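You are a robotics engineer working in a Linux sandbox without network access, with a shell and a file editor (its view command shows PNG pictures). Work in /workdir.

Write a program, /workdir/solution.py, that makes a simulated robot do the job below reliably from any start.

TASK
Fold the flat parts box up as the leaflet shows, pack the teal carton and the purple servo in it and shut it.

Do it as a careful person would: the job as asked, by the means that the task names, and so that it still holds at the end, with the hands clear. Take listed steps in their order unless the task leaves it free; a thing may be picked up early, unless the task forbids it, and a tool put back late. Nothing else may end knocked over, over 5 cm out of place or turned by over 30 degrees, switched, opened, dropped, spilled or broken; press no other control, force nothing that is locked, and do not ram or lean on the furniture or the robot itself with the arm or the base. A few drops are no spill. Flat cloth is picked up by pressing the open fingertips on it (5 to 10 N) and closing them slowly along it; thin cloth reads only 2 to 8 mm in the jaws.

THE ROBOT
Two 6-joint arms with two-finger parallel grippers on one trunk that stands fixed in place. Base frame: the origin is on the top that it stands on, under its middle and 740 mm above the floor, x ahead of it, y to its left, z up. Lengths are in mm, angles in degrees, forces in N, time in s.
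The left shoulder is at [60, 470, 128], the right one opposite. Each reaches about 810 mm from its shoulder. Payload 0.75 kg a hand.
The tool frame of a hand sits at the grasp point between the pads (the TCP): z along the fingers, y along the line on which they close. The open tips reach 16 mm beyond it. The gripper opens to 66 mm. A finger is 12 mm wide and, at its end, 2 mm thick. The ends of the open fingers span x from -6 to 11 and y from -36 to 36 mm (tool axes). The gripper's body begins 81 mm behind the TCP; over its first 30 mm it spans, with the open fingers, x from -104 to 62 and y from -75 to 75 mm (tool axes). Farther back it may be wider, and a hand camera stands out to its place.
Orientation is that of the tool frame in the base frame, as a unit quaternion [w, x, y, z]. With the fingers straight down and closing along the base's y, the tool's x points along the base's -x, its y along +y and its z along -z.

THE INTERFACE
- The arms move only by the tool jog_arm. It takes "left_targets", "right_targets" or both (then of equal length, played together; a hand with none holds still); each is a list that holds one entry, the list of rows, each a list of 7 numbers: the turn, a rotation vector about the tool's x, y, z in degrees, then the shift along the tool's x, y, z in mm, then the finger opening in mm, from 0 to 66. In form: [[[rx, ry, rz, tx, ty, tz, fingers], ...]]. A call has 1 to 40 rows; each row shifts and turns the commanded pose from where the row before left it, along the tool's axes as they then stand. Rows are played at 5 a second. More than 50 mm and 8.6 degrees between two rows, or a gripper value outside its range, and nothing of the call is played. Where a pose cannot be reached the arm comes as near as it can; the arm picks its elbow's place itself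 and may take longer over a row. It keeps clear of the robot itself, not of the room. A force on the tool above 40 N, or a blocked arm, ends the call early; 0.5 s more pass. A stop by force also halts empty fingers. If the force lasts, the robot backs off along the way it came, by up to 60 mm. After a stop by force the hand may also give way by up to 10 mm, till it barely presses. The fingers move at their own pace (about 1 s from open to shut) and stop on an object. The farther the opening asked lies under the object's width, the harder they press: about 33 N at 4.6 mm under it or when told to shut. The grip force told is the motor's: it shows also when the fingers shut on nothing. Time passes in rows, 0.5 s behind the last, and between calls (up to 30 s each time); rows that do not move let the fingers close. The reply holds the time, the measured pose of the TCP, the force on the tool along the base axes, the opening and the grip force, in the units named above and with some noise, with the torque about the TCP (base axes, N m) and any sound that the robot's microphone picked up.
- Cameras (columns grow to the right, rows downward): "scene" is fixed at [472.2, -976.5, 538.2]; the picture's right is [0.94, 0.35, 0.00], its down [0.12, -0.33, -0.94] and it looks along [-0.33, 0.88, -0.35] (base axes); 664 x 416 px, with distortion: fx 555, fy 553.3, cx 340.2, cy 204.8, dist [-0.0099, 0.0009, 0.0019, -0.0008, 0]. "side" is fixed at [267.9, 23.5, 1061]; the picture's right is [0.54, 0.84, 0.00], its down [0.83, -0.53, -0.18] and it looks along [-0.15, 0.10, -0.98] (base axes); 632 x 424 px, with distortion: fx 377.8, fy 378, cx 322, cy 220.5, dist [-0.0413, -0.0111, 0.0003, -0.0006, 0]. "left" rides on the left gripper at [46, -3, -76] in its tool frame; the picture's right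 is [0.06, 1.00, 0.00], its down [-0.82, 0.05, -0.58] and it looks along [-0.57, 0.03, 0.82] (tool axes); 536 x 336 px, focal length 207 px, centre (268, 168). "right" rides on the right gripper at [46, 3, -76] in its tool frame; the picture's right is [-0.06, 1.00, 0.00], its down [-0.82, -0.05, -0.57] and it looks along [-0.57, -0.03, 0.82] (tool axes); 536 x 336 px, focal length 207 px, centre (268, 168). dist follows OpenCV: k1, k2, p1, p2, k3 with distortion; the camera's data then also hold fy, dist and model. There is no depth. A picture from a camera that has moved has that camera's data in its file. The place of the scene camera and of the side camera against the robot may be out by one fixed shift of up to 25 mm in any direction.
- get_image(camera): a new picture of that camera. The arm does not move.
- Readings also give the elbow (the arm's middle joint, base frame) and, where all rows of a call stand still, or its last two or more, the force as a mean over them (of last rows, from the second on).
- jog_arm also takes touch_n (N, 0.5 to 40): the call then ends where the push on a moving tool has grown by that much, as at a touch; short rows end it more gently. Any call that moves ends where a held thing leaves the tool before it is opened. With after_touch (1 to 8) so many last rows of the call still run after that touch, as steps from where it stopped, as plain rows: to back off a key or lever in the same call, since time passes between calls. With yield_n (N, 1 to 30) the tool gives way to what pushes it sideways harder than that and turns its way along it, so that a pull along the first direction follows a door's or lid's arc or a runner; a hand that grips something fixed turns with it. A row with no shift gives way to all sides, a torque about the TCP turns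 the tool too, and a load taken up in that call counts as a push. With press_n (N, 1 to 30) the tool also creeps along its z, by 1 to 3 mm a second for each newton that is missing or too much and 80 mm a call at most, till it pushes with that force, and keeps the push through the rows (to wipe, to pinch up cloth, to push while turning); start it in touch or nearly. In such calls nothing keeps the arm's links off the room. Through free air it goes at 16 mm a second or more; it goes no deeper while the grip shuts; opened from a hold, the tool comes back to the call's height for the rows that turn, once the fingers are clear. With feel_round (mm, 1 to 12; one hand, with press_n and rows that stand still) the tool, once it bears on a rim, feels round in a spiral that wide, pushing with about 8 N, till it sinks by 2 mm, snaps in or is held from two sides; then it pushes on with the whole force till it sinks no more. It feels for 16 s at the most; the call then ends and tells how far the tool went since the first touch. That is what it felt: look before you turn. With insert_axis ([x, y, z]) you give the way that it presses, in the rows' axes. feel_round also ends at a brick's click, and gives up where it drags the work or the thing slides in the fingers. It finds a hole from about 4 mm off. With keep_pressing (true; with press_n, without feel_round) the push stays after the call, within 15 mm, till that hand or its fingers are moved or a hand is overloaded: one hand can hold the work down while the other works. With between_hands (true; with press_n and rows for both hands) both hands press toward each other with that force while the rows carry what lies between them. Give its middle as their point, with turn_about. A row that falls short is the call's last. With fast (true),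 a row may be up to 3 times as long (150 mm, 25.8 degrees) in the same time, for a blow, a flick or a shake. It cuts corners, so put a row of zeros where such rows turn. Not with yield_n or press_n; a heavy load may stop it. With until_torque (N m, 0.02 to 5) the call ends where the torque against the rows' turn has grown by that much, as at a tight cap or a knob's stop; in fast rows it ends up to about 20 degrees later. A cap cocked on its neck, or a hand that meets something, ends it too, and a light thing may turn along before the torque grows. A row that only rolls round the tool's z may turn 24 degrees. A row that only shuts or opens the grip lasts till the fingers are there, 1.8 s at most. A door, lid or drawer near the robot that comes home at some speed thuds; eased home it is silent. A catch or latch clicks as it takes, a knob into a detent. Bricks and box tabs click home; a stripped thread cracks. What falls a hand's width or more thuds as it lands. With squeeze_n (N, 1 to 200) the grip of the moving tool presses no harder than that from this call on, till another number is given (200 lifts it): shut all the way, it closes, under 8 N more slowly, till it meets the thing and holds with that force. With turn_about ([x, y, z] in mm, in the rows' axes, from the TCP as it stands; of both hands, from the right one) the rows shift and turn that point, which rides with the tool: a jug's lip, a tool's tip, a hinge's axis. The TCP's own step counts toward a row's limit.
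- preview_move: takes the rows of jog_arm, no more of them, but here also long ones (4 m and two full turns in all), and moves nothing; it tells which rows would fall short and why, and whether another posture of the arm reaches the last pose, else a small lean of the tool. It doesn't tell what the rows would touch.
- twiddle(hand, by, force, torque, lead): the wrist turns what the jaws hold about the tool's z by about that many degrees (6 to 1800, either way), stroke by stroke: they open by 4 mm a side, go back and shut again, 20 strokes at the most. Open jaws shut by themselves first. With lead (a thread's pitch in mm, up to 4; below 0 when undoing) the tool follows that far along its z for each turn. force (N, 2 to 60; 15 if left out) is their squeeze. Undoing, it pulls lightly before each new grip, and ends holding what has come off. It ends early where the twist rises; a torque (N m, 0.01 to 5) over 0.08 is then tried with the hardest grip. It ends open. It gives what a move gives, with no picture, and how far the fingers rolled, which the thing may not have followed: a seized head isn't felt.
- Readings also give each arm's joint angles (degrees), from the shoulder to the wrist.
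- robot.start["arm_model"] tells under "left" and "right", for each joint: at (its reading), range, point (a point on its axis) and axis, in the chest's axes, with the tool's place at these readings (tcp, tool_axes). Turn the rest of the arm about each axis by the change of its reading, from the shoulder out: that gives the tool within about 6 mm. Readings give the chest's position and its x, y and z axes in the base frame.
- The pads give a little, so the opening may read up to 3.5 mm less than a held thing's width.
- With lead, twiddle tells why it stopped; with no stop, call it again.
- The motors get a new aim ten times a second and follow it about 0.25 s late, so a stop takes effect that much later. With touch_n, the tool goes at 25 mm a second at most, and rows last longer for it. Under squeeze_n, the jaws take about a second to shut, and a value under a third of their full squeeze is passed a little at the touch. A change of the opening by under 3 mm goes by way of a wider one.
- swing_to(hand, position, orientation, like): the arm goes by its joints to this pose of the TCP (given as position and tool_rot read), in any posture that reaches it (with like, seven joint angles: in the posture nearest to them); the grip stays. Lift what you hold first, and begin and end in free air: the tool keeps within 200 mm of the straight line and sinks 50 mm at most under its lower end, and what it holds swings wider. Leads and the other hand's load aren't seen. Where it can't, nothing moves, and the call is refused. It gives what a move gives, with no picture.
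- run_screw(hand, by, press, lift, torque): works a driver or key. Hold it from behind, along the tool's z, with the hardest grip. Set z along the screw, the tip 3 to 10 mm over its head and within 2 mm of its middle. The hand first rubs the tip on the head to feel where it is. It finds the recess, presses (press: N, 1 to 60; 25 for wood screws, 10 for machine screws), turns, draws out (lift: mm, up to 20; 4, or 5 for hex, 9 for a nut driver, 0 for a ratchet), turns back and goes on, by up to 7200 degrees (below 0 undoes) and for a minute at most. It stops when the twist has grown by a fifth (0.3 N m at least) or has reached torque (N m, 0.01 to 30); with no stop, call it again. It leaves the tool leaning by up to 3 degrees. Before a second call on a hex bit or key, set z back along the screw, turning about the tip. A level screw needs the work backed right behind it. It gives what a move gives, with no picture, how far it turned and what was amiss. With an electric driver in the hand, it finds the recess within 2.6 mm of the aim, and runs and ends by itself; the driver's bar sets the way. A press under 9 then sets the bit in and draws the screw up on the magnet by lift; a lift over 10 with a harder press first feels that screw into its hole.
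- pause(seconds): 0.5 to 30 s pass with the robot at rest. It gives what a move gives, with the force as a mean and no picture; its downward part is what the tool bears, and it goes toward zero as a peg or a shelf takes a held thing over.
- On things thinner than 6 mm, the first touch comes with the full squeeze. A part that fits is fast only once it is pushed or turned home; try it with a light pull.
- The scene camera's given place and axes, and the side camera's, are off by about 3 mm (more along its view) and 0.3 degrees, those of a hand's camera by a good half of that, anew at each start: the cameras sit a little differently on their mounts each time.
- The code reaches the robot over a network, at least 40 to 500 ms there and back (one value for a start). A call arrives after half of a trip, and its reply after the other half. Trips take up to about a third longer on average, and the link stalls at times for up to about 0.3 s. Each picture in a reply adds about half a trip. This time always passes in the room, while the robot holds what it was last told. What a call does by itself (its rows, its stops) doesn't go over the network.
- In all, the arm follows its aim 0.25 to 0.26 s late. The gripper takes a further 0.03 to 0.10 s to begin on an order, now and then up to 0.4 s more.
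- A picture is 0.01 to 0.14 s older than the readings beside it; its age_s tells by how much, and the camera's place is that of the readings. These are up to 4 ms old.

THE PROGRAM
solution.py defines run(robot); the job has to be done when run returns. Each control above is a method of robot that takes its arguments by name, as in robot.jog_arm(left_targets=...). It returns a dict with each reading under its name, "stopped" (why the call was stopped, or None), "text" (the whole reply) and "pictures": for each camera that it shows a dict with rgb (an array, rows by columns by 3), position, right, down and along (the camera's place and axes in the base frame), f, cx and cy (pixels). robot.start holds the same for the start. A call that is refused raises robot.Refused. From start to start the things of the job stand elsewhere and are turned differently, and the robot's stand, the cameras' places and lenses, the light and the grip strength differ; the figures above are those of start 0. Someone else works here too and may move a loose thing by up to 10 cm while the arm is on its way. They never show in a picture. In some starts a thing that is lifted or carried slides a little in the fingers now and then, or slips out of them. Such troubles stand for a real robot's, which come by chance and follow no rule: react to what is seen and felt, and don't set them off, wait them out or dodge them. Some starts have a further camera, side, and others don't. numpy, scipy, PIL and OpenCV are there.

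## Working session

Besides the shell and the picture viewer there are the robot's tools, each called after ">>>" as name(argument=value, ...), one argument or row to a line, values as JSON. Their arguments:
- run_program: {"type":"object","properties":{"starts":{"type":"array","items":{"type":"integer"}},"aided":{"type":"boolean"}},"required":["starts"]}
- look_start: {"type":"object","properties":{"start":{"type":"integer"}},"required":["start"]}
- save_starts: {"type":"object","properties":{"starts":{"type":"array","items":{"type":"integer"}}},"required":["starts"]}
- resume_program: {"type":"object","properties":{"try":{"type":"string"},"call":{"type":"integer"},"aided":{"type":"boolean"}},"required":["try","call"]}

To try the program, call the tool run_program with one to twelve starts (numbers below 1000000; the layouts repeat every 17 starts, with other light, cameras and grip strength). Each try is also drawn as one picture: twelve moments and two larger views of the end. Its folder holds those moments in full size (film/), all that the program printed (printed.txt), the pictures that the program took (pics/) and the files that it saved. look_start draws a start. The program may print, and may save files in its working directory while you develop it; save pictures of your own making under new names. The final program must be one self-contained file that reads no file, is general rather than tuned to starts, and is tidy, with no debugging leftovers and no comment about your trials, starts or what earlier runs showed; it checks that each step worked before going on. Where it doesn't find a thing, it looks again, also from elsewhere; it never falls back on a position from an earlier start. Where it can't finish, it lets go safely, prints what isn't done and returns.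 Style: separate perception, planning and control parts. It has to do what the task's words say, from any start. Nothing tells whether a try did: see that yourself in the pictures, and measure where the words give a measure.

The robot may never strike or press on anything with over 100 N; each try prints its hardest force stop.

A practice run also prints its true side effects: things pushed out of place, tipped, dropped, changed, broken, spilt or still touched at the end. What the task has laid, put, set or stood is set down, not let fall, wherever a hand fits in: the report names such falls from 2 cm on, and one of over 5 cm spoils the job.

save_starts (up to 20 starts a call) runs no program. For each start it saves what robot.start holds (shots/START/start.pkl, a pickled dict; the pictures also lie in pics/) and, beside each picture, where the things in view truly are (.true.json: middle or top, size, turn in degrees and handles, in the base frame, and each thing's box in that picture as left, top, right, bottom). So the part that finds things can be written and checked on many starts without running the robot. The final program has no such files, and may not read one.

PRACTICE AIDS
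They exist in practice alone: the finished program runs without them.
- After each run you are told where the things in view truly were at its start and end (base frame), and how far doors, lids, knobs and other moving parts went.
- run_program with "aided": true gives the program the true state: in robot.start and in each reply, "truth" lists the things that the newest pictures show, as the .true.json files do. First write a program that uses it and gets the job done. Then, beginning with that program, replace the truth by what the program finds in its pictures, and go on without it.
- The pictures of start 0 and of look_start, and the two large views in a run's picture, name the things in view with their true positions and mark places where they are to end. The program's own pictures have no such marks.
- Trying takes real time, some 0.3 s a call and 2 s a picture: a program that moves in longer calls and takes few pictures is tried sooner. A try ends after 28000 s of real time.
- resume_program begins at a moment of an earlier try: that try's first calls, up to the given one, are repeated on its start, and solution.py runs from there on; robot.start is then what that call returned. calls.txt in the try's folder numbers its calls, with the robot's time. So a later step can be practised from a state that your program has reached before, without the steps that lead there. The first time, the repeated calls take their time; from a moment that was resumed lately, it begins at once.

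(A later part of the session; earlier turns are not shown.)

>>> run_program(
  starts=[86,87,88,90,91,92,94,95],
  aided=true,
)

```text
start 86: the program ran to its end; ended at 784 s after 421 calls; force stops 3, the hardest at 45 N; side effects: post box is still touched; picture: runs/082_start86/film.png
truly, at the start (base frame, mm): flat parts box middle [151.0, -194.0, 2.0], turned 153.0 degrees; teal carton middle [103.0, 222.0, 8.0], turned -6.0 degrees; flat parts box inside top [150.0, -195.0, 3.0], turned 153.0 degrees; purple servo middle [7.0, 257.0, 10.0], turned 93.0 degrees; box leaflet middle [451.0, -183.0, 133.0], turned -107.0 degrees; flat parts box left front ear middle [307.0, -153.0, 2.0], turned to -0.0 degrees (shut 90.0, open 0.0); flat parts box left side middle [258.0, -249.0, 2.0], turned to 0.0 degrees (shut 90.0, open 0.0); red t-shirt middle [337.0, 297.0, 40.0]; flat parts box inner wall middle [231.0, -38.0, 2.0], turned to -0.0 degrees (shut 90.0, open 0.0); white basket middle [325.0, 315.0, 30.0], turned -90.0 degrees; flat parts box front wall middle [201.0, -95.0, 2.0], turned to -0.0 degrees (shut 90.0, open 0.0); flat parts box left back ear middle [209.0, -344.0, 2.0], turned to 0.0 degrees (shut 90.0, open 0.0); flat parts box wall top middle [216.0, -66.0, 2.0], turned to -0.0 degrees (shut 90.0, open 0.0); flat parts box back wall middle [100.0, -292.0, 2.0], turned to -0.0 degrees (shut 90.0, open 0.0); flat parts box right front ear middle [93.0, -43.0, 2.0], turned to -0.0 degrees (shut 90.0, open 0.0); flat parts box left lid wing middle [148.0, -439.0, 2.0], turned to 0.0 degrees (shut 90.0, open 0.0)
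truly, at the end (base frame, mm): flat parts box middle [163.0, -39.0, 2.0], turned -180.0 degrees; teal carton middle [103.0, 222.0, 8.0], turned -6.0 degrees; flat parts box inside top [163.0, -41.0, 3.0], turned -180.0 degrees; purple servo middle [7.0, 257.0, 10.0], turned 93.0 degrees; flat parts box inner wall middle [163.0, 36.0, 32.0], turned to 98.0 degrees (shut 90.0, open 0.0); flat parts box front wall middle [163.0, 43.0, 31.0], turned to 89.6 degrees (shut 90.0, open 0.0); flat parts box wall top middle [163.0, 39.0, 60.0], turned to 81.2 degrees (shut 90.0, open 0.0); flat parts box left front ear middle [224.0, 39.0, 30.0], turned to 89.6 degrees (shut 90.0, open 0.0); flat parts box left side middle [254.0, -39.0, 31.0], turned to 91.2 degrees (shut 90.0, open 0.0); flat parts box right front ear middle [101.0, 39.0, 31.0], turned to 89.6 degrees (shut 90.0, open 0.0); flat parts box right side middle [71.0, -39.0, 31.0], turned to 89.7 degrees (shut 90.0, open 0.0); flat parts box left back ear middle [225.0, -117.0, 30.0], turned to 90.8 degrees (shut 90.0, open 0.0); flat parts box right back ear middle [101.0, -115.0, 31.0], turned to 94.2 degrees (shut 90.0, open 0.0); flat parts box back wall middle [163.0, -149.0, 9.0], turned to 15.3 degrees (shut 90.0, open 0.0); flat parts box lid middle [163.0, -253.0, 18.0], turned to -14.3 degrees (shut 90.0, open 0.0); flat parts box left lid wing middle [273.0, -257.0, 18.0], turned to 0.2 degrees (shut 90.0, open 0.0)
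truly, parts that move: flat parts box left front ear turns from 90 (shut) to 0 (open) degrees: -0 at the start, -78.9 to 156.8 on the way, 89.6 at the end; flat parts box left side turns from 90 (shut) to 0 (open) degrees: 0 at the start, 0 to 161.6 on the way, 91.2 at the end; flat parts box inner wall turns from 90 (shut) to 0 (open) degrees: -0 at the start, -0 to 109.3 on the way, 98 at the end; flat parts box front wall turns from 90 (shut) to 0 (open) degrees: -0 at the start, -0 to 90.6 on the way, 89.6 at the end; flat parts box left back ear turns from 90 (shut) to 0 (open) degrees: 0 at the start, -78.9 to 164.3 on the way, 90.8 at the end; flat parts box wall top turns from 90 (shut) to 0 (open) degrees: -0 at the start, -0 to 97.2 on the way, 81.2 at the end; flat parts box back wall turns from 90 (shut) to 0 (open) degrees: -0 at the start, -3.1 to 80 on the way, 15.3 at the end; flat parts box right front ear turns from 90 (shut) to 0 (open) degrees: -0 at the start, -73.8 to 155 on the way, 89.6 at the end

start 87: the program ran to its end; ended at 839 s after 500 calls; force stops 2, the hardest at 50 N; side effects: none; picture: runs/082_start87/film.png
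truly, at the start (base frame, mm): flat parts box middle [117.0, -204.0, 2.0], turned 173.0 degrees; teal carton middle [10.0, 172.0, 8.0], turned -75.0 degrees; flat parts box inside top [117.0, -206.0, 3.0], turned 173.0 degrees; purple servo middle [141.0, 80.0, 10.0], turned -123.0 degrees; flat parts box left back ear middle [224.0, -325.0, 2.0], turned to 0.0 degrees (shut 90.0, open 0.0); flat parts box left lid wing middle [200.0, -435.0, 2.0], turned to 0.0 degrees (shut 90.0, open 0.0); flat parts box left side middle [237.0, -218.0, 2.0], turned to 0.0 degrees (shut 90.0, open 0.0); box leaflet middle [462.0, -192.0, 133.0], turned -83.0 degrees; red t-shirt middle [337.0, 247.0, 40.0]; white basket middle [325.0, 265.0, 30.0], turned -90.0 degrees; flat parts box back wall middle [104.0, -314.0, 2.0], turned to -0.0 degrees (shut 90.0, open 0.0); flat parts box lid middle [92.0, -419.0, 2.0], turned to 0.0 degrees (shut 90.0, open 0.0); folded blue t-shirt middle [320.0, -678.0, 31.0], turned -89.0 degrees; flat parts box left front ear middle [249.0, -111.0, 2.0], turned to -0.0 degrees (shut 90.0, open 0.0); folded blue t-shirt middle [329.0, -673.0, 10.0], turned -91.0 degrees; flat parts box right lid wing middle [-17.0, -410.0, 2.0], turned to 0.0 degrees (shut 90.0, open 0.0)
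truly, at the end (base frame, mm): flat parts box middle [151.0, -48.0, 2.0], turned 174.0 degrees; teal carton middle [118.0, -33.0, 11.0], turned -6.0 degrees; flat parts box inside top [150.0, -49.0, 3.0], turned 174.0 degrees; purple servo middle [198.0, -45.0, 13.0], turned -5.0 degrees; flat parts box wall top middle [159.0, 31.0, 60.0], turned to 83.4 degrees (shut 90.0, open 0.0); flat parts box back wall middle [142.0, -130.0, 31.0], turned to 87.9 degrees (shut 90.0, open 0.0); flat parts box lid middle [150.0, -55.0, 58.0], turned to 93.6 degrees (shut 90.0, open 0.0); flat parts box right back ear middle [80.0, -119.0, 31.0], turned to 89.6 degrees (shut 90.0, open 0.0); flat parts box left back ear middle [203.0, -132.0, 30.0], turned to 89.5 degrees (shut 90.0, open 0.0); flat parts box front wall middle [159.0, 34.0, 31.0], turned to 89.6 degrees (shut 90.0, open 0.0); flat parts box inner wall middle [159.0, 27.0, 32.0], turned to 95.8 degrees (shut 90.0, open 0.0); flat parts box right front ear middle [97.0, 37.0, 31.0], turned to 89.6 degrees (shut 90.0, open 0.0); flat parts box left front ear middle [220.0, 24.0, 30.0], turned to 89.6 degrees (shut 90.0, open 0.0); flat parts box right lid wing middle [64.0, -43.0, 35.0], turned to 91.1 degrees (shut 90.0, open 0.0); flat parts box left lid wing middle [236.0, -61.0, 35.0], turned to 91.7 degrees (shut 90.0, open 0.0); flat parts box right side middle [59.0, -38.0, 31.0], turned to 89.5 degrees (shut 90.0, open 0.0)
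truly, parts that move: flat parts box left back ear turns from 90 (shut) to 0 (open) degrees: 0 at the start, -77.9 to 157.5 on the way, 89.5 at the end; flat parts box left lid wing turns from 90 (shut) to 0 (open) degrees: 0 at the start, -1.8 to 162.5 on the way, 91.7 at the end; flat parts box left side turns from 90 (shut) to 0 (open) degrees: 0 at the start, 0 to 160.9 on the way, 91.1 at the end; flat parts box back wall turns from 90 (shut) to 0 (open) degrees: -0 at the start, -4 to 90.4 on the way, 87.9 at the end; flat parts box lid turns from 90 (shut) to 0 (open) degrees: 0 at the start, -1 to 95 on the way, 93.6 at the end; flat parts box left front ear turns from 90 (shut) to 0 (open) degrees: -0 at the start, -78 to 158.5 on the way, 89.6 at the end; flat parts box right lid wing turns from 90 (shut) to 0 (open) degrees: 0 at the start, -0.8 to 164.5 on the way, 91.1 at the end; flat parts box right side turns from 90 (shut) to 0 (open) degrees: -0 at the start, -0 to 146.8 on the way, 89.5 at the end

start 88: the program ran to its end; ended at 1175 s after 619 calls; force stops 0; side effects: none; picture: runs/082_start88/film.png
truly, at the start (base frame, mm): flat parts box middle [133.0, -195.0, 2.0], turned 160.0 degrees; teal carton middle [143.0, 92.0, 8.0], turned -37.0 degrees; flat parts box inside top [132.0, -196.0, 3.0], turned 160.0 degrees; purple servo middle [19.0, 197.0, 10.0], turned 6.0 degrees; box leaflet middle [416.0, -168.0, 133.0], turned -95.0 degrees; flat parts box left back ear middle [209.0, -337.0, 2.0], turned to 0.0 degrees (shut 90.0, open 0.0); red t-shirt middle [337.0, 197.0, 40.0]; white basket middle [325.0, 215.0, 30.0], turned -90.0 degrees; flat parts box left lid wing middle [160.0, -438.0, 2.0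], turned to 0.0 degrees (shut 90.0, open 0.0); flat parts box left side middle [246.0, -236.0, 2.0], turned to 0.0 degrees (shut 90.0, open 0.0); folded blue t-shirt middle [320.0, -728.0, 31.0], turned -89.0 degrees; folded blue t-shirt middle [328.0, -723.0, 10.0], turned -91.0 degrees; teal t-shirt middle [558.0, -737.0, 40.0]; flat parts box left front ear middle [283.0, -135.0, 2.0], turned to -0.0 degrees (shut 90.0, open 0.0); flat parts box back wall middle [95.0, -299.0, 2.0], turned to -0.0 degrees (shut 90.0, open 0.0); flat parts box lid middle [59.0, -398.0, 2.0], turned to 0.0 degrees (shut 90.0, open 0.0)
truly, at the end (base frame, mm): flat parts box middle [158.0, -13.0, 2.0], turned 176.0 degrees; teal carton middle [130.0, -3.0, 11.0], turned -4.0 degrees; flat parts box inside top [158.0, -14.0, 3.0], turned 176.0 degrees; purple servo middle [201.0, -7.0, 13.0], turned -178.0 degrees; flat parts box back wall middle [153.0, -95.0, 31.0], turned to 87.7 degrees (shut 90.0, open 0.0); flat parts box lid middle [158.0, -20.0, 62.0], turned to 90.3 degrees (shut 90.0, open 0.0); flat parts box wall top middle [164.0, 66.0, 60.0], turned to 80.7 degrees (shut 90.0, open 0.0); flat parts box right back ear middle [91.0, -87.0, 31.0], turned to 89.5 degrees (shut 90.0, open 0.0); flat parts box left back ear middle [215.0, -95.0, 30.0], turned to 89.5 degrees (shut 90.0, open 0.0); flat parts box lid flap middle [163.0, 57.0, 40.0], turned to 89.2 degrees (shut 90.0, open 0.0); flat parts box front wall middle [164.0, 69.0, 31.0], turned to 89.6 degrees (shut 90.0, open 0.0); flat parts box inner wall middle [163.0, 62.0, 32.0], turned to 98.5 degrees (shut 90.0, open 0.0); flat parts box right front ear middle [101.0, 70.0, 31.0], turned to 89.6 degrees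 (shut 90.0, open 0.0); flat parts box right lid wing middle [73.0, -10.0, 40.0], turned to 92.8 degrees (shut 90.0, open 0.0); flat parts box left lid wing middle [244.0, -21.0, 40.0], turned to 92.3 degrees (shut 90.0, open 0.0); flat parts box left front ear middle [225.0, 62.0, 30.0], turned to 89.6 degrees (shut 90.0, open 0.0)
truly, parts that move: flat parts box left back ear turns from 90 (shut) to 0 (open) degrees: 0 at the start, -78.9 to 157.7 on the way, 89.5 at the end; flat parts box left lid wing turns from 90 (shut) to 0 (open) degrees: 0 at the start, -0.3 to 162.8 on the way, 92.3 at the end; flat parts box left side turns from 90 (shut) to 0 (open) degrees: 0 at the start, 0 to 161.3 on the way, 91.2 at the end; flat parts box left front ear turns from 90 (shut) to 0 (open) degrees: -0 at the start, -78.9 to 156.4 on the way, 89.6 at the end; flat parts box back wall turns from 90 (shut) to 0 (open) degrees: -0 at the start, -3 to 90.4 on the way, 87.7 at the end; flat parts box lid turns from 90 (shut) to 0 (open) degrees: 0 at the start, -1 to 90.3 on the way, 90.3 at the end; flat parts box right side turns from 90 (shut) to 0 (open) degrees: -0 at the start, -0 to 156.9 on the way, 89.6 at the end; flat parts box right back ear turns from 90 (shut) to 0 (open) degrees: 0 at the start, -60.6 to 164.4 on the way, 89.5 at the end

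start 90: the program ran to its end; ended at 856 s after 509 calls; force stops 1, the hardest at 47 N; side effects: none; picture: runs/082_start90/film.png
truly, at the start (base frame, mm): flat parts box middle [15.0, 208.0, 2.0], turned 12.0 degrees; teal carton middle [134.0, -162.0, 8.0], turned 127.0 degrees; flat parts box inside top [15.0, 209.0, 3.0], turned 12.0 degrees; purple servo middle [20.0, -163.0, 10.0], turned 43.0 degrees; flat parts box right side middle [133.0, 233.0, 2.0], turned to -0.0 degrees (shut 90.0, open 0.0); flat parts box right back ear middle [110.0, 338.0, 2.0], turned to 0.0 degrees (shut 90.0, open 0.0); flat parts box right front ear middle [155.0, 128.0, 2.0], turned to -0.0 degrees (shut 90.0, open 0.0); flat parts box back wall middle [-8.0, 316.0, 2.0], turned to -0.0 degrees (shut 90.0, open 0.0); flat parts box front wall middle [38.0, 99.0, 2.0], turned to -0.0 degrees (shut 90.0, open 0.0)
truly, at the end (base frame, mm): flat parts box middle [152.0, -7.0, 2.0], turned 5.0 degrees; teal carton middle [123.0, -18.0, 11.0], turned 4.0 degrees; flat parts box inside top [152.0, -5.0, 3.0], turned 5.0 degrees; purple servo middle [198.0, -15.0, 13.0], turned 10.0 degrees; flat parts box wall top middle [159.0, -85.0, 60.0], turned to 81.3 degrees (shut 90.0, open 0.0); flat parts box back wall middle [145.0, 76.0, 31.0], turned to 87.9 degrees (shut 90.0, open 0.0); flat parts box lid middle [152.0, 0.0, 58.0], turned to 93.5 degrees (shut 90.0, open 0.0); flat parts box right back ear middle [207.0, 77.0, 31.0], turned to 89.5 degrees (shut 90.0, open 0.0); flat parts box front wall middle [160.0, -88.0, 31.0], turned to 89.6 degrees (shut 90.0, open 0.0); flat parts box inner wall middle [159.0, -81.0, 32.0], turned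 to 97.9 degrees (shut 90.0, open 0.0); flat parts box lid flap middle [159.0, -77.0, 31.0], turned to 86.3 degrees (shut 90.0, open 0.0); flat parts box left front ear middle [98.0, -90.0, 30.0], turned to 89.6 degrees (shut 90.0, open 0.0); flat parts box left lid wing middle [67.0, -10.0, 35.0], turned to 94.2 degrees (shut 90.0, open 0.0); flat parts box right side middle [244.0, 2.0, 31.0], turned to 89.5 degrees (shut 90.0, open 0.0); flat parts box left side middle [61.0, -15.0, 31.0], turned to 90.2 degrees (shut 90.0, open 0.0); red t-shirt middle [-187.0, -197.0, 40.0]
truly, parts that move: flat parts box right side turns from 90 (shut) to 0 (open) degrees: -0 at the start, -0 to 157.3 on the way, 89.5 at the end; flat parts box right back ear turns from 90 (shut) to 0 (open) degrees: 0 at the start, -66.3 to 151.8 on the way, 89.5 at the end; flat parts box right front ear turns from 90 (shut) to 0 (open) degrees: -0 at the start, -66.4 to 159 on the way, 89.6 at the end; flat parts box back wall turns from 90 (shut) to 0 (open) degrees: -0 at the start, -3.6 to 90.5 on the way, 87.9 at the end; flat parts box front wall turns from 90 (shut) to 0 (open) degrees: -0 at the start, -0 to 90.5 on the way, 89.6 at the end; flat parts box wall top turns from 90 (shut) to 0 (open) degrees: -0 at the start, -0 to 98.3 on the way, 81.3 at the end; flat parts box inner wall turns from 90 (shut) to 0 (open) degrees: -0 at the start, -0 to 108.2 on the way, 97.9 at the end; flat parts box left side turns from 90 (shut) to 0 (open) degrees: 0 at the start, 0 to 158.4 on the way, 90.2 at the end

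start 91: the program ran to its end; ended at 1044 s after 671 calls; force stops 1, the hardest at 46 N; side effects: none; picture: runs/082_start91/film.png
truly, at the start (base frame, mm): flat parts box middle [23.0, 208.0, 2.0], turned -26.0 degrees; teal carton middle [152.0, -66.0, 8.0], turned 69.0 degrees; flat parts box inside top [23.0, 210.0, 3.0], turned -26.0 degrees; purple servo middle [41.0, -166.0, 10.0], turned -139.0 degrees; flat parts box right lid wing middle [216.0, 359.0, 2.0], turned to 0.0 degrees (shut 90.0, open 0.0); flat parts box lid flap middle [159.0, 494.0, 2.0], turned to 0.0 degrees (shut 90.0, open 0.0); flat parts box lid middle [116.0, 403.0, 2.0], turned to 0.0 degrees (shut 90.0, open 0.0); flat parts box right back ear middle [178.0, 253.0, 2.0], turned to 0.0 degrees (shut 90.0, open 0.0); flat parts box back wall middle [70.0, 308.0, 2.0], turned to -0.0 degrees (shut 90.0, open 0.0); flat parts box right side middle [131.0, 156.0, 2.0], turned to -0.0 degrees (shut 90.0, open 0.0)
truly, at the end (base frame, mm): flat parts box middle [162.0, 17.0, 2.0], turned 4.0 degrees; teal carton middle [132.0, 4.0, 11.0], turned 4.0 degrees; flat parts box inside top [161.0, 19.0, 3.0], turned 4.0 degrees; purple servo middle [204.0, 3.0, 13.0], turned -173.0 degrees; flat parts box back wall middle [156.0, 100.0, 31.0], turned to 87.9 degrees (shut 90.0, open 0.0); flat parts box lid middle [161.0, 24.0, 57.0], turned to 93.9 degrees (shut 90.0, open 0.0); flat parts box wall top middle [167.0, -61.0, 60.0], turned to 80.4 degrees (shut 90.0, open 0.0); flat parts box left back ear middle [94.0, 91.0, 31.0], turned to 89.6 degrees (shut 90.0, open 0.0); flat parts box right back ear middle [218.0, 100.0, 30.0], turned to 89.5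 degrees (shut 90.0, open 0.0); flat parts box front wall middle [167.0, -64.0, 31.0], turned to 89.6 degrees (shut 90.0, open 0.0); flat parts box inner wall middle [167.0, -57.0, 32.0], turned to 98.9 degrees (shut 90.0, open 0.0); flat parts box lid flap middle [166.0, -53.0, 30.0], turned to 85.9 degrees (shut 90.0, open 0.0); flat parts box left front ear middle [105.0, -65.0, 31.0], turned to 89.6 degrees (shut 90.0, open 0.0); flat parts box right lid wing middle [247.0, 27.0, 35.0], turned to 94.0 degrees (shut 90.0, open 0.0); flat parts box right front ear middle [228.0, -57.0, 30.0], turned to 89.6 degrees (shut 90.0, open 0.0); flat parts box left side middle [70.0, 11.0, 31.0], turned to 89.6 degrees (shut 90.0, open 0.0)
truly, parts that move: flat parts box right lid wing turns from 90 (shut) to 0 (open) degrees: 0 at the start, -0.1 to 164.6 on the way, 94 at the end; flat parts box lid flap turns from 90 (shut) to 0 (open) degrees: 0 at the start, -33.9 to 97.5 on the way, 85.9 at the end; flat parts box lid turns from 90 (shut) to 0 (open) degrees: 0 at the start, -0.7 to 93.9 on the way, 93.9 at the end; flat parts box right back ear turns from 90 (shut) to 0 (open) degrees: 0 at the start, -77.7 to 157.4 on the way, 89.5 at the end; flat parts box back wall turns from 90 (shut) to 0 (open) degrees: -0 at the start, -3.6 to 90.6 on the way, 87.9 at the end; flat parts box right side turns from 90 (shut) to 0 (open) degrees: -0 at the start, -0 to 160.9 on the way, 91 at the end; flat parts box right front ear turns from 90 (shut) to 0 (open) degrees: -0 at the start, -77.8 to 153 on the way, 89.6 at the end; flat parts box left back ear turns from 90 (shut) to 0 (open) degrees: 0 at the start, -70.7 to 172 on the way, 89.6 at the end

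start 92: the program ran to its end; ended at 863 s after 538 calls; force stops 1, the hardest at 46 N; side effects: none; picture: runs/082_start92/film.png
truly, at the start (base frame, mm): flat parts box middle [85.0, -233.0, 2.0], turned 165.0 degrees; teal carton middle [14.0, 109.0, 8.0], turned -81.0 degrees; flat parts box inside top [85.0, -234.0, 3.0], turned 165.0 degrees; purple servo middle [157.0, 244.0, 10.0], turned -11.0 degrees; box leaflet middle [411.0, -149.0, 133.0], turned -88.0 degrees; flat parts box inner wall middle [129.0, -63.0, 2.0], turned to -0.0 degrees (shut 90.0, open 0.0); flat parts box left front ear middle [229.0, -159.0, 2.0], turned to -0.0 degrees (shut 90.0, open 0.0); flat parts box wall top middle [121.0, -94.0, 2.0], turned to -0.0 degrees (shut 90.0, open 0.0); red t-shirt middle [337.0, 247.0, 40.0]; flat parts box front wall middle [113.0, -125.0, 2.0], turned to -0.0 degrees (shut 90.0, open 0.0); flat parts box left side middle [202.0, -263.0, 2.0], turned to -0.0 degrees (shut 90.0, open 0.0); white basket middle [325.0, 265.0, 30.0], turned -90.0 degrees; flat parts box left back ear middle [175.0, -367.0, 2.0], turned to 0.0 degrees (shut 90.0, open 0.0); flat parts box right front ear middle [-4.0, -98.0, 2.0], turned to -0.0 degrees (shut 90.0, open 0.0); flat parts box left lid wing middle [136.0, -473.0, 2.0], turned to 0.0 degrees (shut 90.0, open 0.0); flat parts box back wall middle [57.0, -340.0, 2.0], turned to -0.0 degrees (shut 90.0, open 0.0)
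truly, at the end (base frame, mm): flat parts box middle [178.0, -14.0, 2.0], turned 172.0 degrees; teal carton middle [145.0, 3.0, 11.0], turned -8.0 degrees; flat parts box inside top [178.0, -15.0, 3.0], turned 172.0 degrees; purple servo middle [222.0, -4.0, 13.0], turned -9.0 degrees; flat parts box back wall middle [167.0, -96.0, 31.0], turned to 87.7 degrees (shut 90.0, open 0.0); flat parts box lid middle [177.0, -21.0, 61.0], turned to 90.9 degrees (shut 90.0, open 0.0); flat parts box right back ear middle [106.0, -83.0, 31.0], turned to 89.5 degrees (shut 90.0, open 0.0); flat parts box wall top middle [189.0, 64.0, 60.0], turned to 81.5 degrees (shut 90.0, open 0.0); flat parts box left back ear middle [228.0, -100.0, 30.0], turned to 89.5 degrees (shut 90.0, open 0.0); flat parts box lid flap middle [188.0, 56.0, 39.0], turned to 88.8 degrees (shut 90.0, open 0.0); flat parts box front wall middle [189.0, 67.0, 31.0], turned to 89.6 degrees (shut 90.0, open 0.0); flat parts box inner wall middle [188.0, 60.0, 32.0], turned to 97.7 degrees (shut 90.0, open 0.0); flat parts box right lid wing middle [91.0, -5.0, 39.0], turned to 90.0 degrees (shut 90.0, open 0.0); flat parts box right front ear middle [127.0, 73.0, 31.0], turned to 89.6 degrees (shut 90.0, open 0.0); flat parts box right side middle [87.0, -1.0, 31.0], turned to 89.6 degrees (shut 90.0, open 0.0); flat parts box left front ear middle [250.0, 56.0, 30.0], turned to 89.6 degrees (shut 90.0, open 0.0)
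truly, parts that move: flat parts box inner wall turns from 90 (shut) to 0 (open) degrees: -0 at the start, -0 to 109 on the way, 97.7 at the end; flat parts box left front ear turns from 90 (shut) to 0 (open) degrees: -0 at the start, -78.9 to 155 on the way, 89.6 at the end; flat parts box wall top turns from 90 (shut) to 0 (open) degrees: -0 at the start, -0 to 97.3 on the way, 81.5 at the end; flat parts box front wall turns from 90 (shut) to 0 (open) degrees: -0 at the start, -0 to 90.5 on the way, 89.6 at the end; flat parts box left side turns from 90 (shut) to 0 (open) degrees: -0 at the start, -0 to 161.8 on the way, 91.1 at the end; flat parts box left back ear turns from 90 (shut) to 0 (open) degrees: 0 at the start, -78.9 to 160.8 on the way, 89.5 at the end; flat parts box right front ear turns from 90 (shut) to 0 (open) degrees: -0 at the start, -47.1 to 156.5 on the way, 89.6 at the end; flat parts box left lid wing turns from 90 (shut) to 0 (open) degrees: 0 at the start, 0 to 162.2 on the way, 92.2 at the end

start 94: the program crashed; ended at 1071 s after 601 calls; force stops 2, the hardest at 48 N; side effects: post box lid is still touched; picture: runs/082_start94/film.png
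truly, at the start (base frame, mm): flat parts box middle [96.0, -182.0, 2.0], turned 155.0 degrees; teal carton middle [53.0, 169.0, 8.0], turned -158.0 degrees; flat parts box inside top [95.0, -184.0, 3.0], turned 155.0 degrees; purple servo middle [104.0, 89.0, 10.0], turned 180.0 degrees; box leaflet middle [445.0, -191.0, 133.0], turned -86.0 degrees; flat parts box left back ear middle [159.0, -331.0, 2.0], turned to 0.0 degrees (shut 90.0, open 0.0); flat parts box left side middle [205.0, -234.0, 2.0], turned to -0.0 degrees (shut 90.0, open 0.0); flat parts box left lid wing middle [101.0, -428.0, 2.0], turned to 0.0 degrees (shut 90.0, open 0.0); red t-shirt middle [337.0, 197.0, 40.0]; white basket middle [325.0, 215.0, 30.0], turned -90.0 degrees; flat parts box left front ear middle [251.0, -137.0, 2.0], turned to -0.0 degrees (shut 90.0, open 0.0); flat parts box back wall middle [48.0, -283.0, 2.0], turned to -0.0 degrees (shut 90.0, open 0.0); flat parts box lid middle [3.0, -378.0, 2.0], turned to -0.0 degrees (shut 90.0, open 0.0); folded blue t-shirt middle [320.0, -728.0, 31.0], turned -89.0 degrees; flat parts box front wall middle [143.0, -82.0, 2.0], turned to -0.0 degrees (shut 90.0, open 0.0); folded blue t-shirt middle [329.0, -723.0, 10.0], turned -91.0 degrees
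truly, at the end (base frame, mm): flat parts box middle [184.0, -32.0, 2.0], turned -166.0 degrees; teal carton middle [157.0, -35.0, 11.0], turned 12.0 degrees; flat parts box inside top [184.0, -33.0, 3.0], turned -166.0 degrees; purple servo middle [225.0, -21.0, 13.0], turned -161.0 degrees; flat parts box back wall middle [209.0, -133.0, 20.0], turned to 38.4 degrees (shut 90.0, open 0.0); flat parts box lid middle [211.0, -142.0, 113.0], turned to 61.6 degrees (shut 90.0, open 0.0); flat parts box right back ear middle [142.0, -125.0, 31.0], turned to 85.2 degrees (shut 90.0, open 0.0); flat parts box left back ear middle [262.0, -94.0, 30.0], turned to 88.4 degrees (shut 90.0, open 0.0); flat parts box left lid wing middle [288.0, -100.0, 113.0], turned to 95.9 degrees (shut 90.0, open 0.0); flat parts box right lid wing middle [119.0, -141.0, 113.0], turned to 85.8 degrees (shut 90.0, open 0.0); flat parts box lid flap middle [202.0, -108.0, 198.0], turned to 56.1 degrees (shut 90.0, open 0.0); flat parts box right side middle [95.0, -53.0, 31.0], turned to 89.2 degrees (shut 90.0, open 0.0); flat parts box left side middle [272.0, -10.0, 31.0], turned to 91.2 degrees (shut 90.0, open 0.0); flat parts box wall top middle [165.0, 45.0, 60.0], turned to 82.1 degrees (shut 90.0, open 0.0); box leaflet middle [445.0, -191.0, 133.0], turned -86.0 degrees; flat parts box inner wall middle [166.0, 41.0, 32.0], turned to 97.2 degrees (shut 90.0, open 0.0)
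truly, parts that move: flat parts box left back ear turns from 90 (shut) to 0 (open) degrees: 0 at the start, -78.5 to 160.4 on the way, 88.4 at the end; flat parts box left side turns from 90 (shut) to 0 (open) degrees: -0 at the start, -0 to 161.1 on the way, 91.2 at the end; flat parts box left lid wing turns from 90 (shut) to 0 (open) degrees: 0 at the start, 0 to 163.5 on the way, 95.9 at the end; flat parts box left front ear turns from 90 (shut) to 0 (open) degrees: -0 at the start, -78.6 to 156.3 on the way, 89.6 at the end; flat parts box back wall turns from 90 (shut) to 0 (open) degrees: -0 at the start, -3.2 to 90.4 on the way, 38.4 at the end; flat parts box lid turns from 90 (shut) to 0 (open) degrees: -0 at the start, -1 to 99.4 on the way, 61.6 at the end; flat parts box front wall turns from 90 (shut) to 0 (open) degrees: -0 at the start, -0 to 90.5 on the way, 89.6 at the end; flat parts box right side turns from 90 (shut) to 0 (open) degrees: -0 at the start, -0 to 148.6 on the way, 89.2 at the end
Traceback (most recent call last):
  File "solution.py", line 5, in run
    stages(j,*span()); peek(j,'scene')
    ~~~~~~^^^^^^^^^^^
  File "<string>", line 82, in stages
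  File "/workdir/tmp/built.py", line 2003, in bend_flap
    self.insist(self.far, "the lid's flap is not folded", self.twist_flap, height=260)
    ~~~~~~~~~~~^^^^^^^^^^^^^^^^^^^^^^^^^^^^^^^^^^^^^^^^^^^^^^^^^^^^^^^^^^^^^^^^^^^^^^^
  File "/workdir/tmp/built.py", line 1055, in insist
    if step(*arguments, attempt):
       ~~~~^^^^^^^^^^^^^^^^^^^^^
  File "/workdir/tmp/built.py", line 1977, in twist_flap
    self.hover(hand, lambda: self.at((0, -40, 230), self.across(hand, -45), OPEN), height=200)
    ~~~~~~~~~~^^^^^^^^^^^^^^^^^^^^^^^^^^^^^^^^^^^^^^^^^^^^^^^^^^^^^^^^^^^^^^^^^^^^^^^^^^^^^^^^
  File "/workdir/tmp/built.py", line 1032, in hover
    self.arms.travel(hand, aimed, height)
    ~~~~~~~~~~~~~~~~^^^^^^^^^^^^^^^^^^^^^
  File "/workdir/tmp/built.py", line 819, in travel
    if self.move(hand, path, step=48, free=True) or self.is_near(hand, there, 15):
       ~~~~~~~~~^^^^^^^^^^^^^^^^^^^^^^^^^^^^^^^^
  File "<string>", line 31, in move
RuntimeError: dev: too many failed moves

start 95: the program ran to its end; ended at 907 s after 539 calls; force stops 3, the hardest at 45 N; side effects: none; picture: runs/082_start95/film.png
truly, at the start (base frame, mm): flat parts box middle [100.0, -156.0, 2.0], turned -177.0 degrees; teal carton middle [80.0, 209.0, 8.0], turned -31.0 degrees; flat parts box inside top [100.0, -157.0, 3.0], turned -177.0 degrees; purple servo middle [123.0, 84.0, 10.0], turned -149.0 degrees; box leaflet middle [481.0, -187.0, 133.0], turned -102.0 degrees; red t-shirt middle [337.0, 247.0, 40.0]; flat parts box left side middle [220.0, -150.0, 2.0], turned to 0.0 degrees (shut 90.0, open 0.0); flat parts box left front ear middle [216.0, -43.0, 2.0], turned to -0.0 degrees (shut 90.0, open 0.0); white basket middle [325.0, 265.0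, 30.0], turned -90.0 degrees; flat parts box left back ear middle [225.0, -258.0, 2.0], turned to 0.0 degrees (shut 90.0, open 0.0); flat parts box front wall middle [95.0, -45.0, 2.0], turned to -0.0 degrees (shut 90.0, open 0.0); flat parts box left lid wing middle [219.0, -370.0, 2.0], turned to 0.0 degrees (shut 90.0, open 0.0); flat parts box back wall middle [105.0, -266.0, 2.0], turned to -0.0 degrees (shut 90.0, open 0.0); flat parts box wall top middle [94.0, -13.0, 2.0], turned to -0.0 degrees (shut 90.0, open 0.0); flat parts box inner wall middle [92.0, 19.0, 2.0], turned to -0.0 degrees (shut 90.0, open 0.0); flat parts box lid middle [109.0, -372.0, 2.0], turned to 0.0 degrees (shut 90.0, open 0.0)
truly, at the end (base frame, mm): flat parts box middle [162.0, -30.0, 2.0], turned 179.0 degrees; teal carton middle [129.0, -23.0, 11.0], turned 0.0 degrees; flat parts box inside top [162.0, -32.0, 3.0], turned 179.0 degrees; purple servo middle [205.0, -26.0, 13.0], turned -178.0 degrees; flat parts box back wall middle [161.0, -113.0, 31.0], turned to 87.7 degrees (shut 90.0, open 0.0); flat parts box lid middle [162.0, -37.0, 61.0], turned to 90.9 degrees (shut 90.0, open 0.0); flat parts box wall top middle [162.0, 49.0, 60.0], turned to 81.3 degrees (shut 90.0, open 0.0); flat parts box right back ear middle [99.0, -108.0, 31.0], turned to 89.5 degrees (shut 90.0, open 0.0); flat parts box left back ear middle [222.0, -109.0, 30.0], turned to 89.5 degrees (shut 90.0, open 0.0); flat parts box lid flap middle [162.0, 40.0, 39.0], turned to 88.8 degrees (shut 90.0, open 0.0); flat parts box front wall middle [162.0, 52.0, 31.0], turned to 89.6 degrees (shut 90.0, open 0.0); flat parts box inner wall middle [162.0, 45.0, 32.0], turned to 97.9 degrees (shut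 90.0, open 0.0); flat parts box right lid wing middle [75.0, -32.0, 39.0], turned to 91.4 degrees (shut 90.0, open 0.0); flat parts box left front ear middle [224.0, 48.0, 30.0], turned to 89.6 degrees (shut 90.0, open 0.0); flat parts box right front ear middle [100.0, 49.0, 31.0], turned to 89.6 degrees (shut 90.0, open 0.0); flat parts box left lid wing middle [247.0, -34.0, 39.0], turned to 93.3 degrees (shut 90.0, open 0.0)
truly, parts that move: flat parts box left side turns from 90 (shut) to 0 (open) degrees: 0 at the start, 0 to 160.9 on the way, 91 at the end; flat parts box left front ear turns from 90 (shut) to 0 (open) degrees: -0 at the start, -76.5 to 154.9 on the way, 89.6 at the end; flat parts box left back ear turns from 90 (shut) to 0 (open) degrees: 0 at the start, -76.4 to 162.8 on the way, 89.5 at the end; flat parts box front wall turns from 90 (shut) to 0 (open) degrees: -0 at the start, -0 to 90.5 on the way, 89.6 at the end; flat parts box left lid wing turns from 90 (shut) to 0 (open) degrees: 0 at the start, 0 to 166.8 on the way, 93.3 at the end; flat parts box back wall turns from 90 (shut) to 0 (open) degrees: -0 at the start, -3.4 to 90.5 on the way, 87.7 at the end; flat parts box wall top turns from 90 (shut) to 0 (open) degrees: -0 at the start, -0 to 98.1 on the way, 81.3 at the end; flat parts box inner wall turns from 90 (shut) to 0 (open) degrees: -0 at the start, -0 to 110.6 on the way, 97.9 at the end
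```

```bash
cd /workdir; for r in runs/082*; do echo $r $(grep "==" $r/log.txt | tail -1); grep "UNF\|SNAG\|peek" $r/log.txt | cut -c1-170; tail -2 $r/printed.txt | cut -c1-200; done
```

```text
runs/082_start86 == raise_back_wall call 362 t642
UNFINISHED the lid does not rise
  peek scene ('(163 -39 2 -180)', 0) inner=98 front=90 top=81 e--=90 s-=91 e+-=90 s+=90 e-+=91 e++=94 back=15 lid=-14
runs/082_start87 == end call 499 t834
  peek scene ('(151 -48 2 174)', 0) top=83 back=88 lid=94 e++=90 e-+=90 front=90 inner=96 e+-=90 e--=90 w+=91 w-=92 s+=90
runs/082_start88 == end call 618 t1168
  peek scene ('(158 -13 2 176)', 0) back=88 lid=90 top=81 e++=90 e-+=90 flap=89 front=90 inner=98 e+-=90 w+=93 w-=92 e--=90
runs/082_start90 == end call 508 t851
  peek scene ('(152 -7 2 5)', 0) top=81 back=88 lid=94 e++=90 front=90 inner=98 flap=86 e--=90 w-=94 s+=90 s-=90
runs/082_start91 == end call 670 t1039
  peek scene ('(162 17 2 4)', 0) back=88 lid=94 top=80 e-+=90 e++=90 front=90 inner=99 flap=86 e--=90 w+=94 e+-=90 s-=90
runs/082_start92 == end call 537 t858
  peek scene ('(178 -14 2 172)', 0) back=88 lid=91 e++=90 top=82 e-+=90 flap=89 front=90 inner=98 w+=90 e+-=90 s+=90 e--=90
runs/082_start94 == bend_flap call 576 t1025
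  SNAG the left hand could not get to its place
  File "<string>", line 31, in move
RuntimeError: dev: too many failed moves
runs/082_start95 == end call 538 t902
  SNAG the purple servo slipped out of the fingers
  peek scene ('(162 -30 2 179)', 0) back=88 lid=91 top=81 e++=90 e-+=90 flap=89 front=90 inner=98 w+=91 e--=90 e+-=90 w-=93
```

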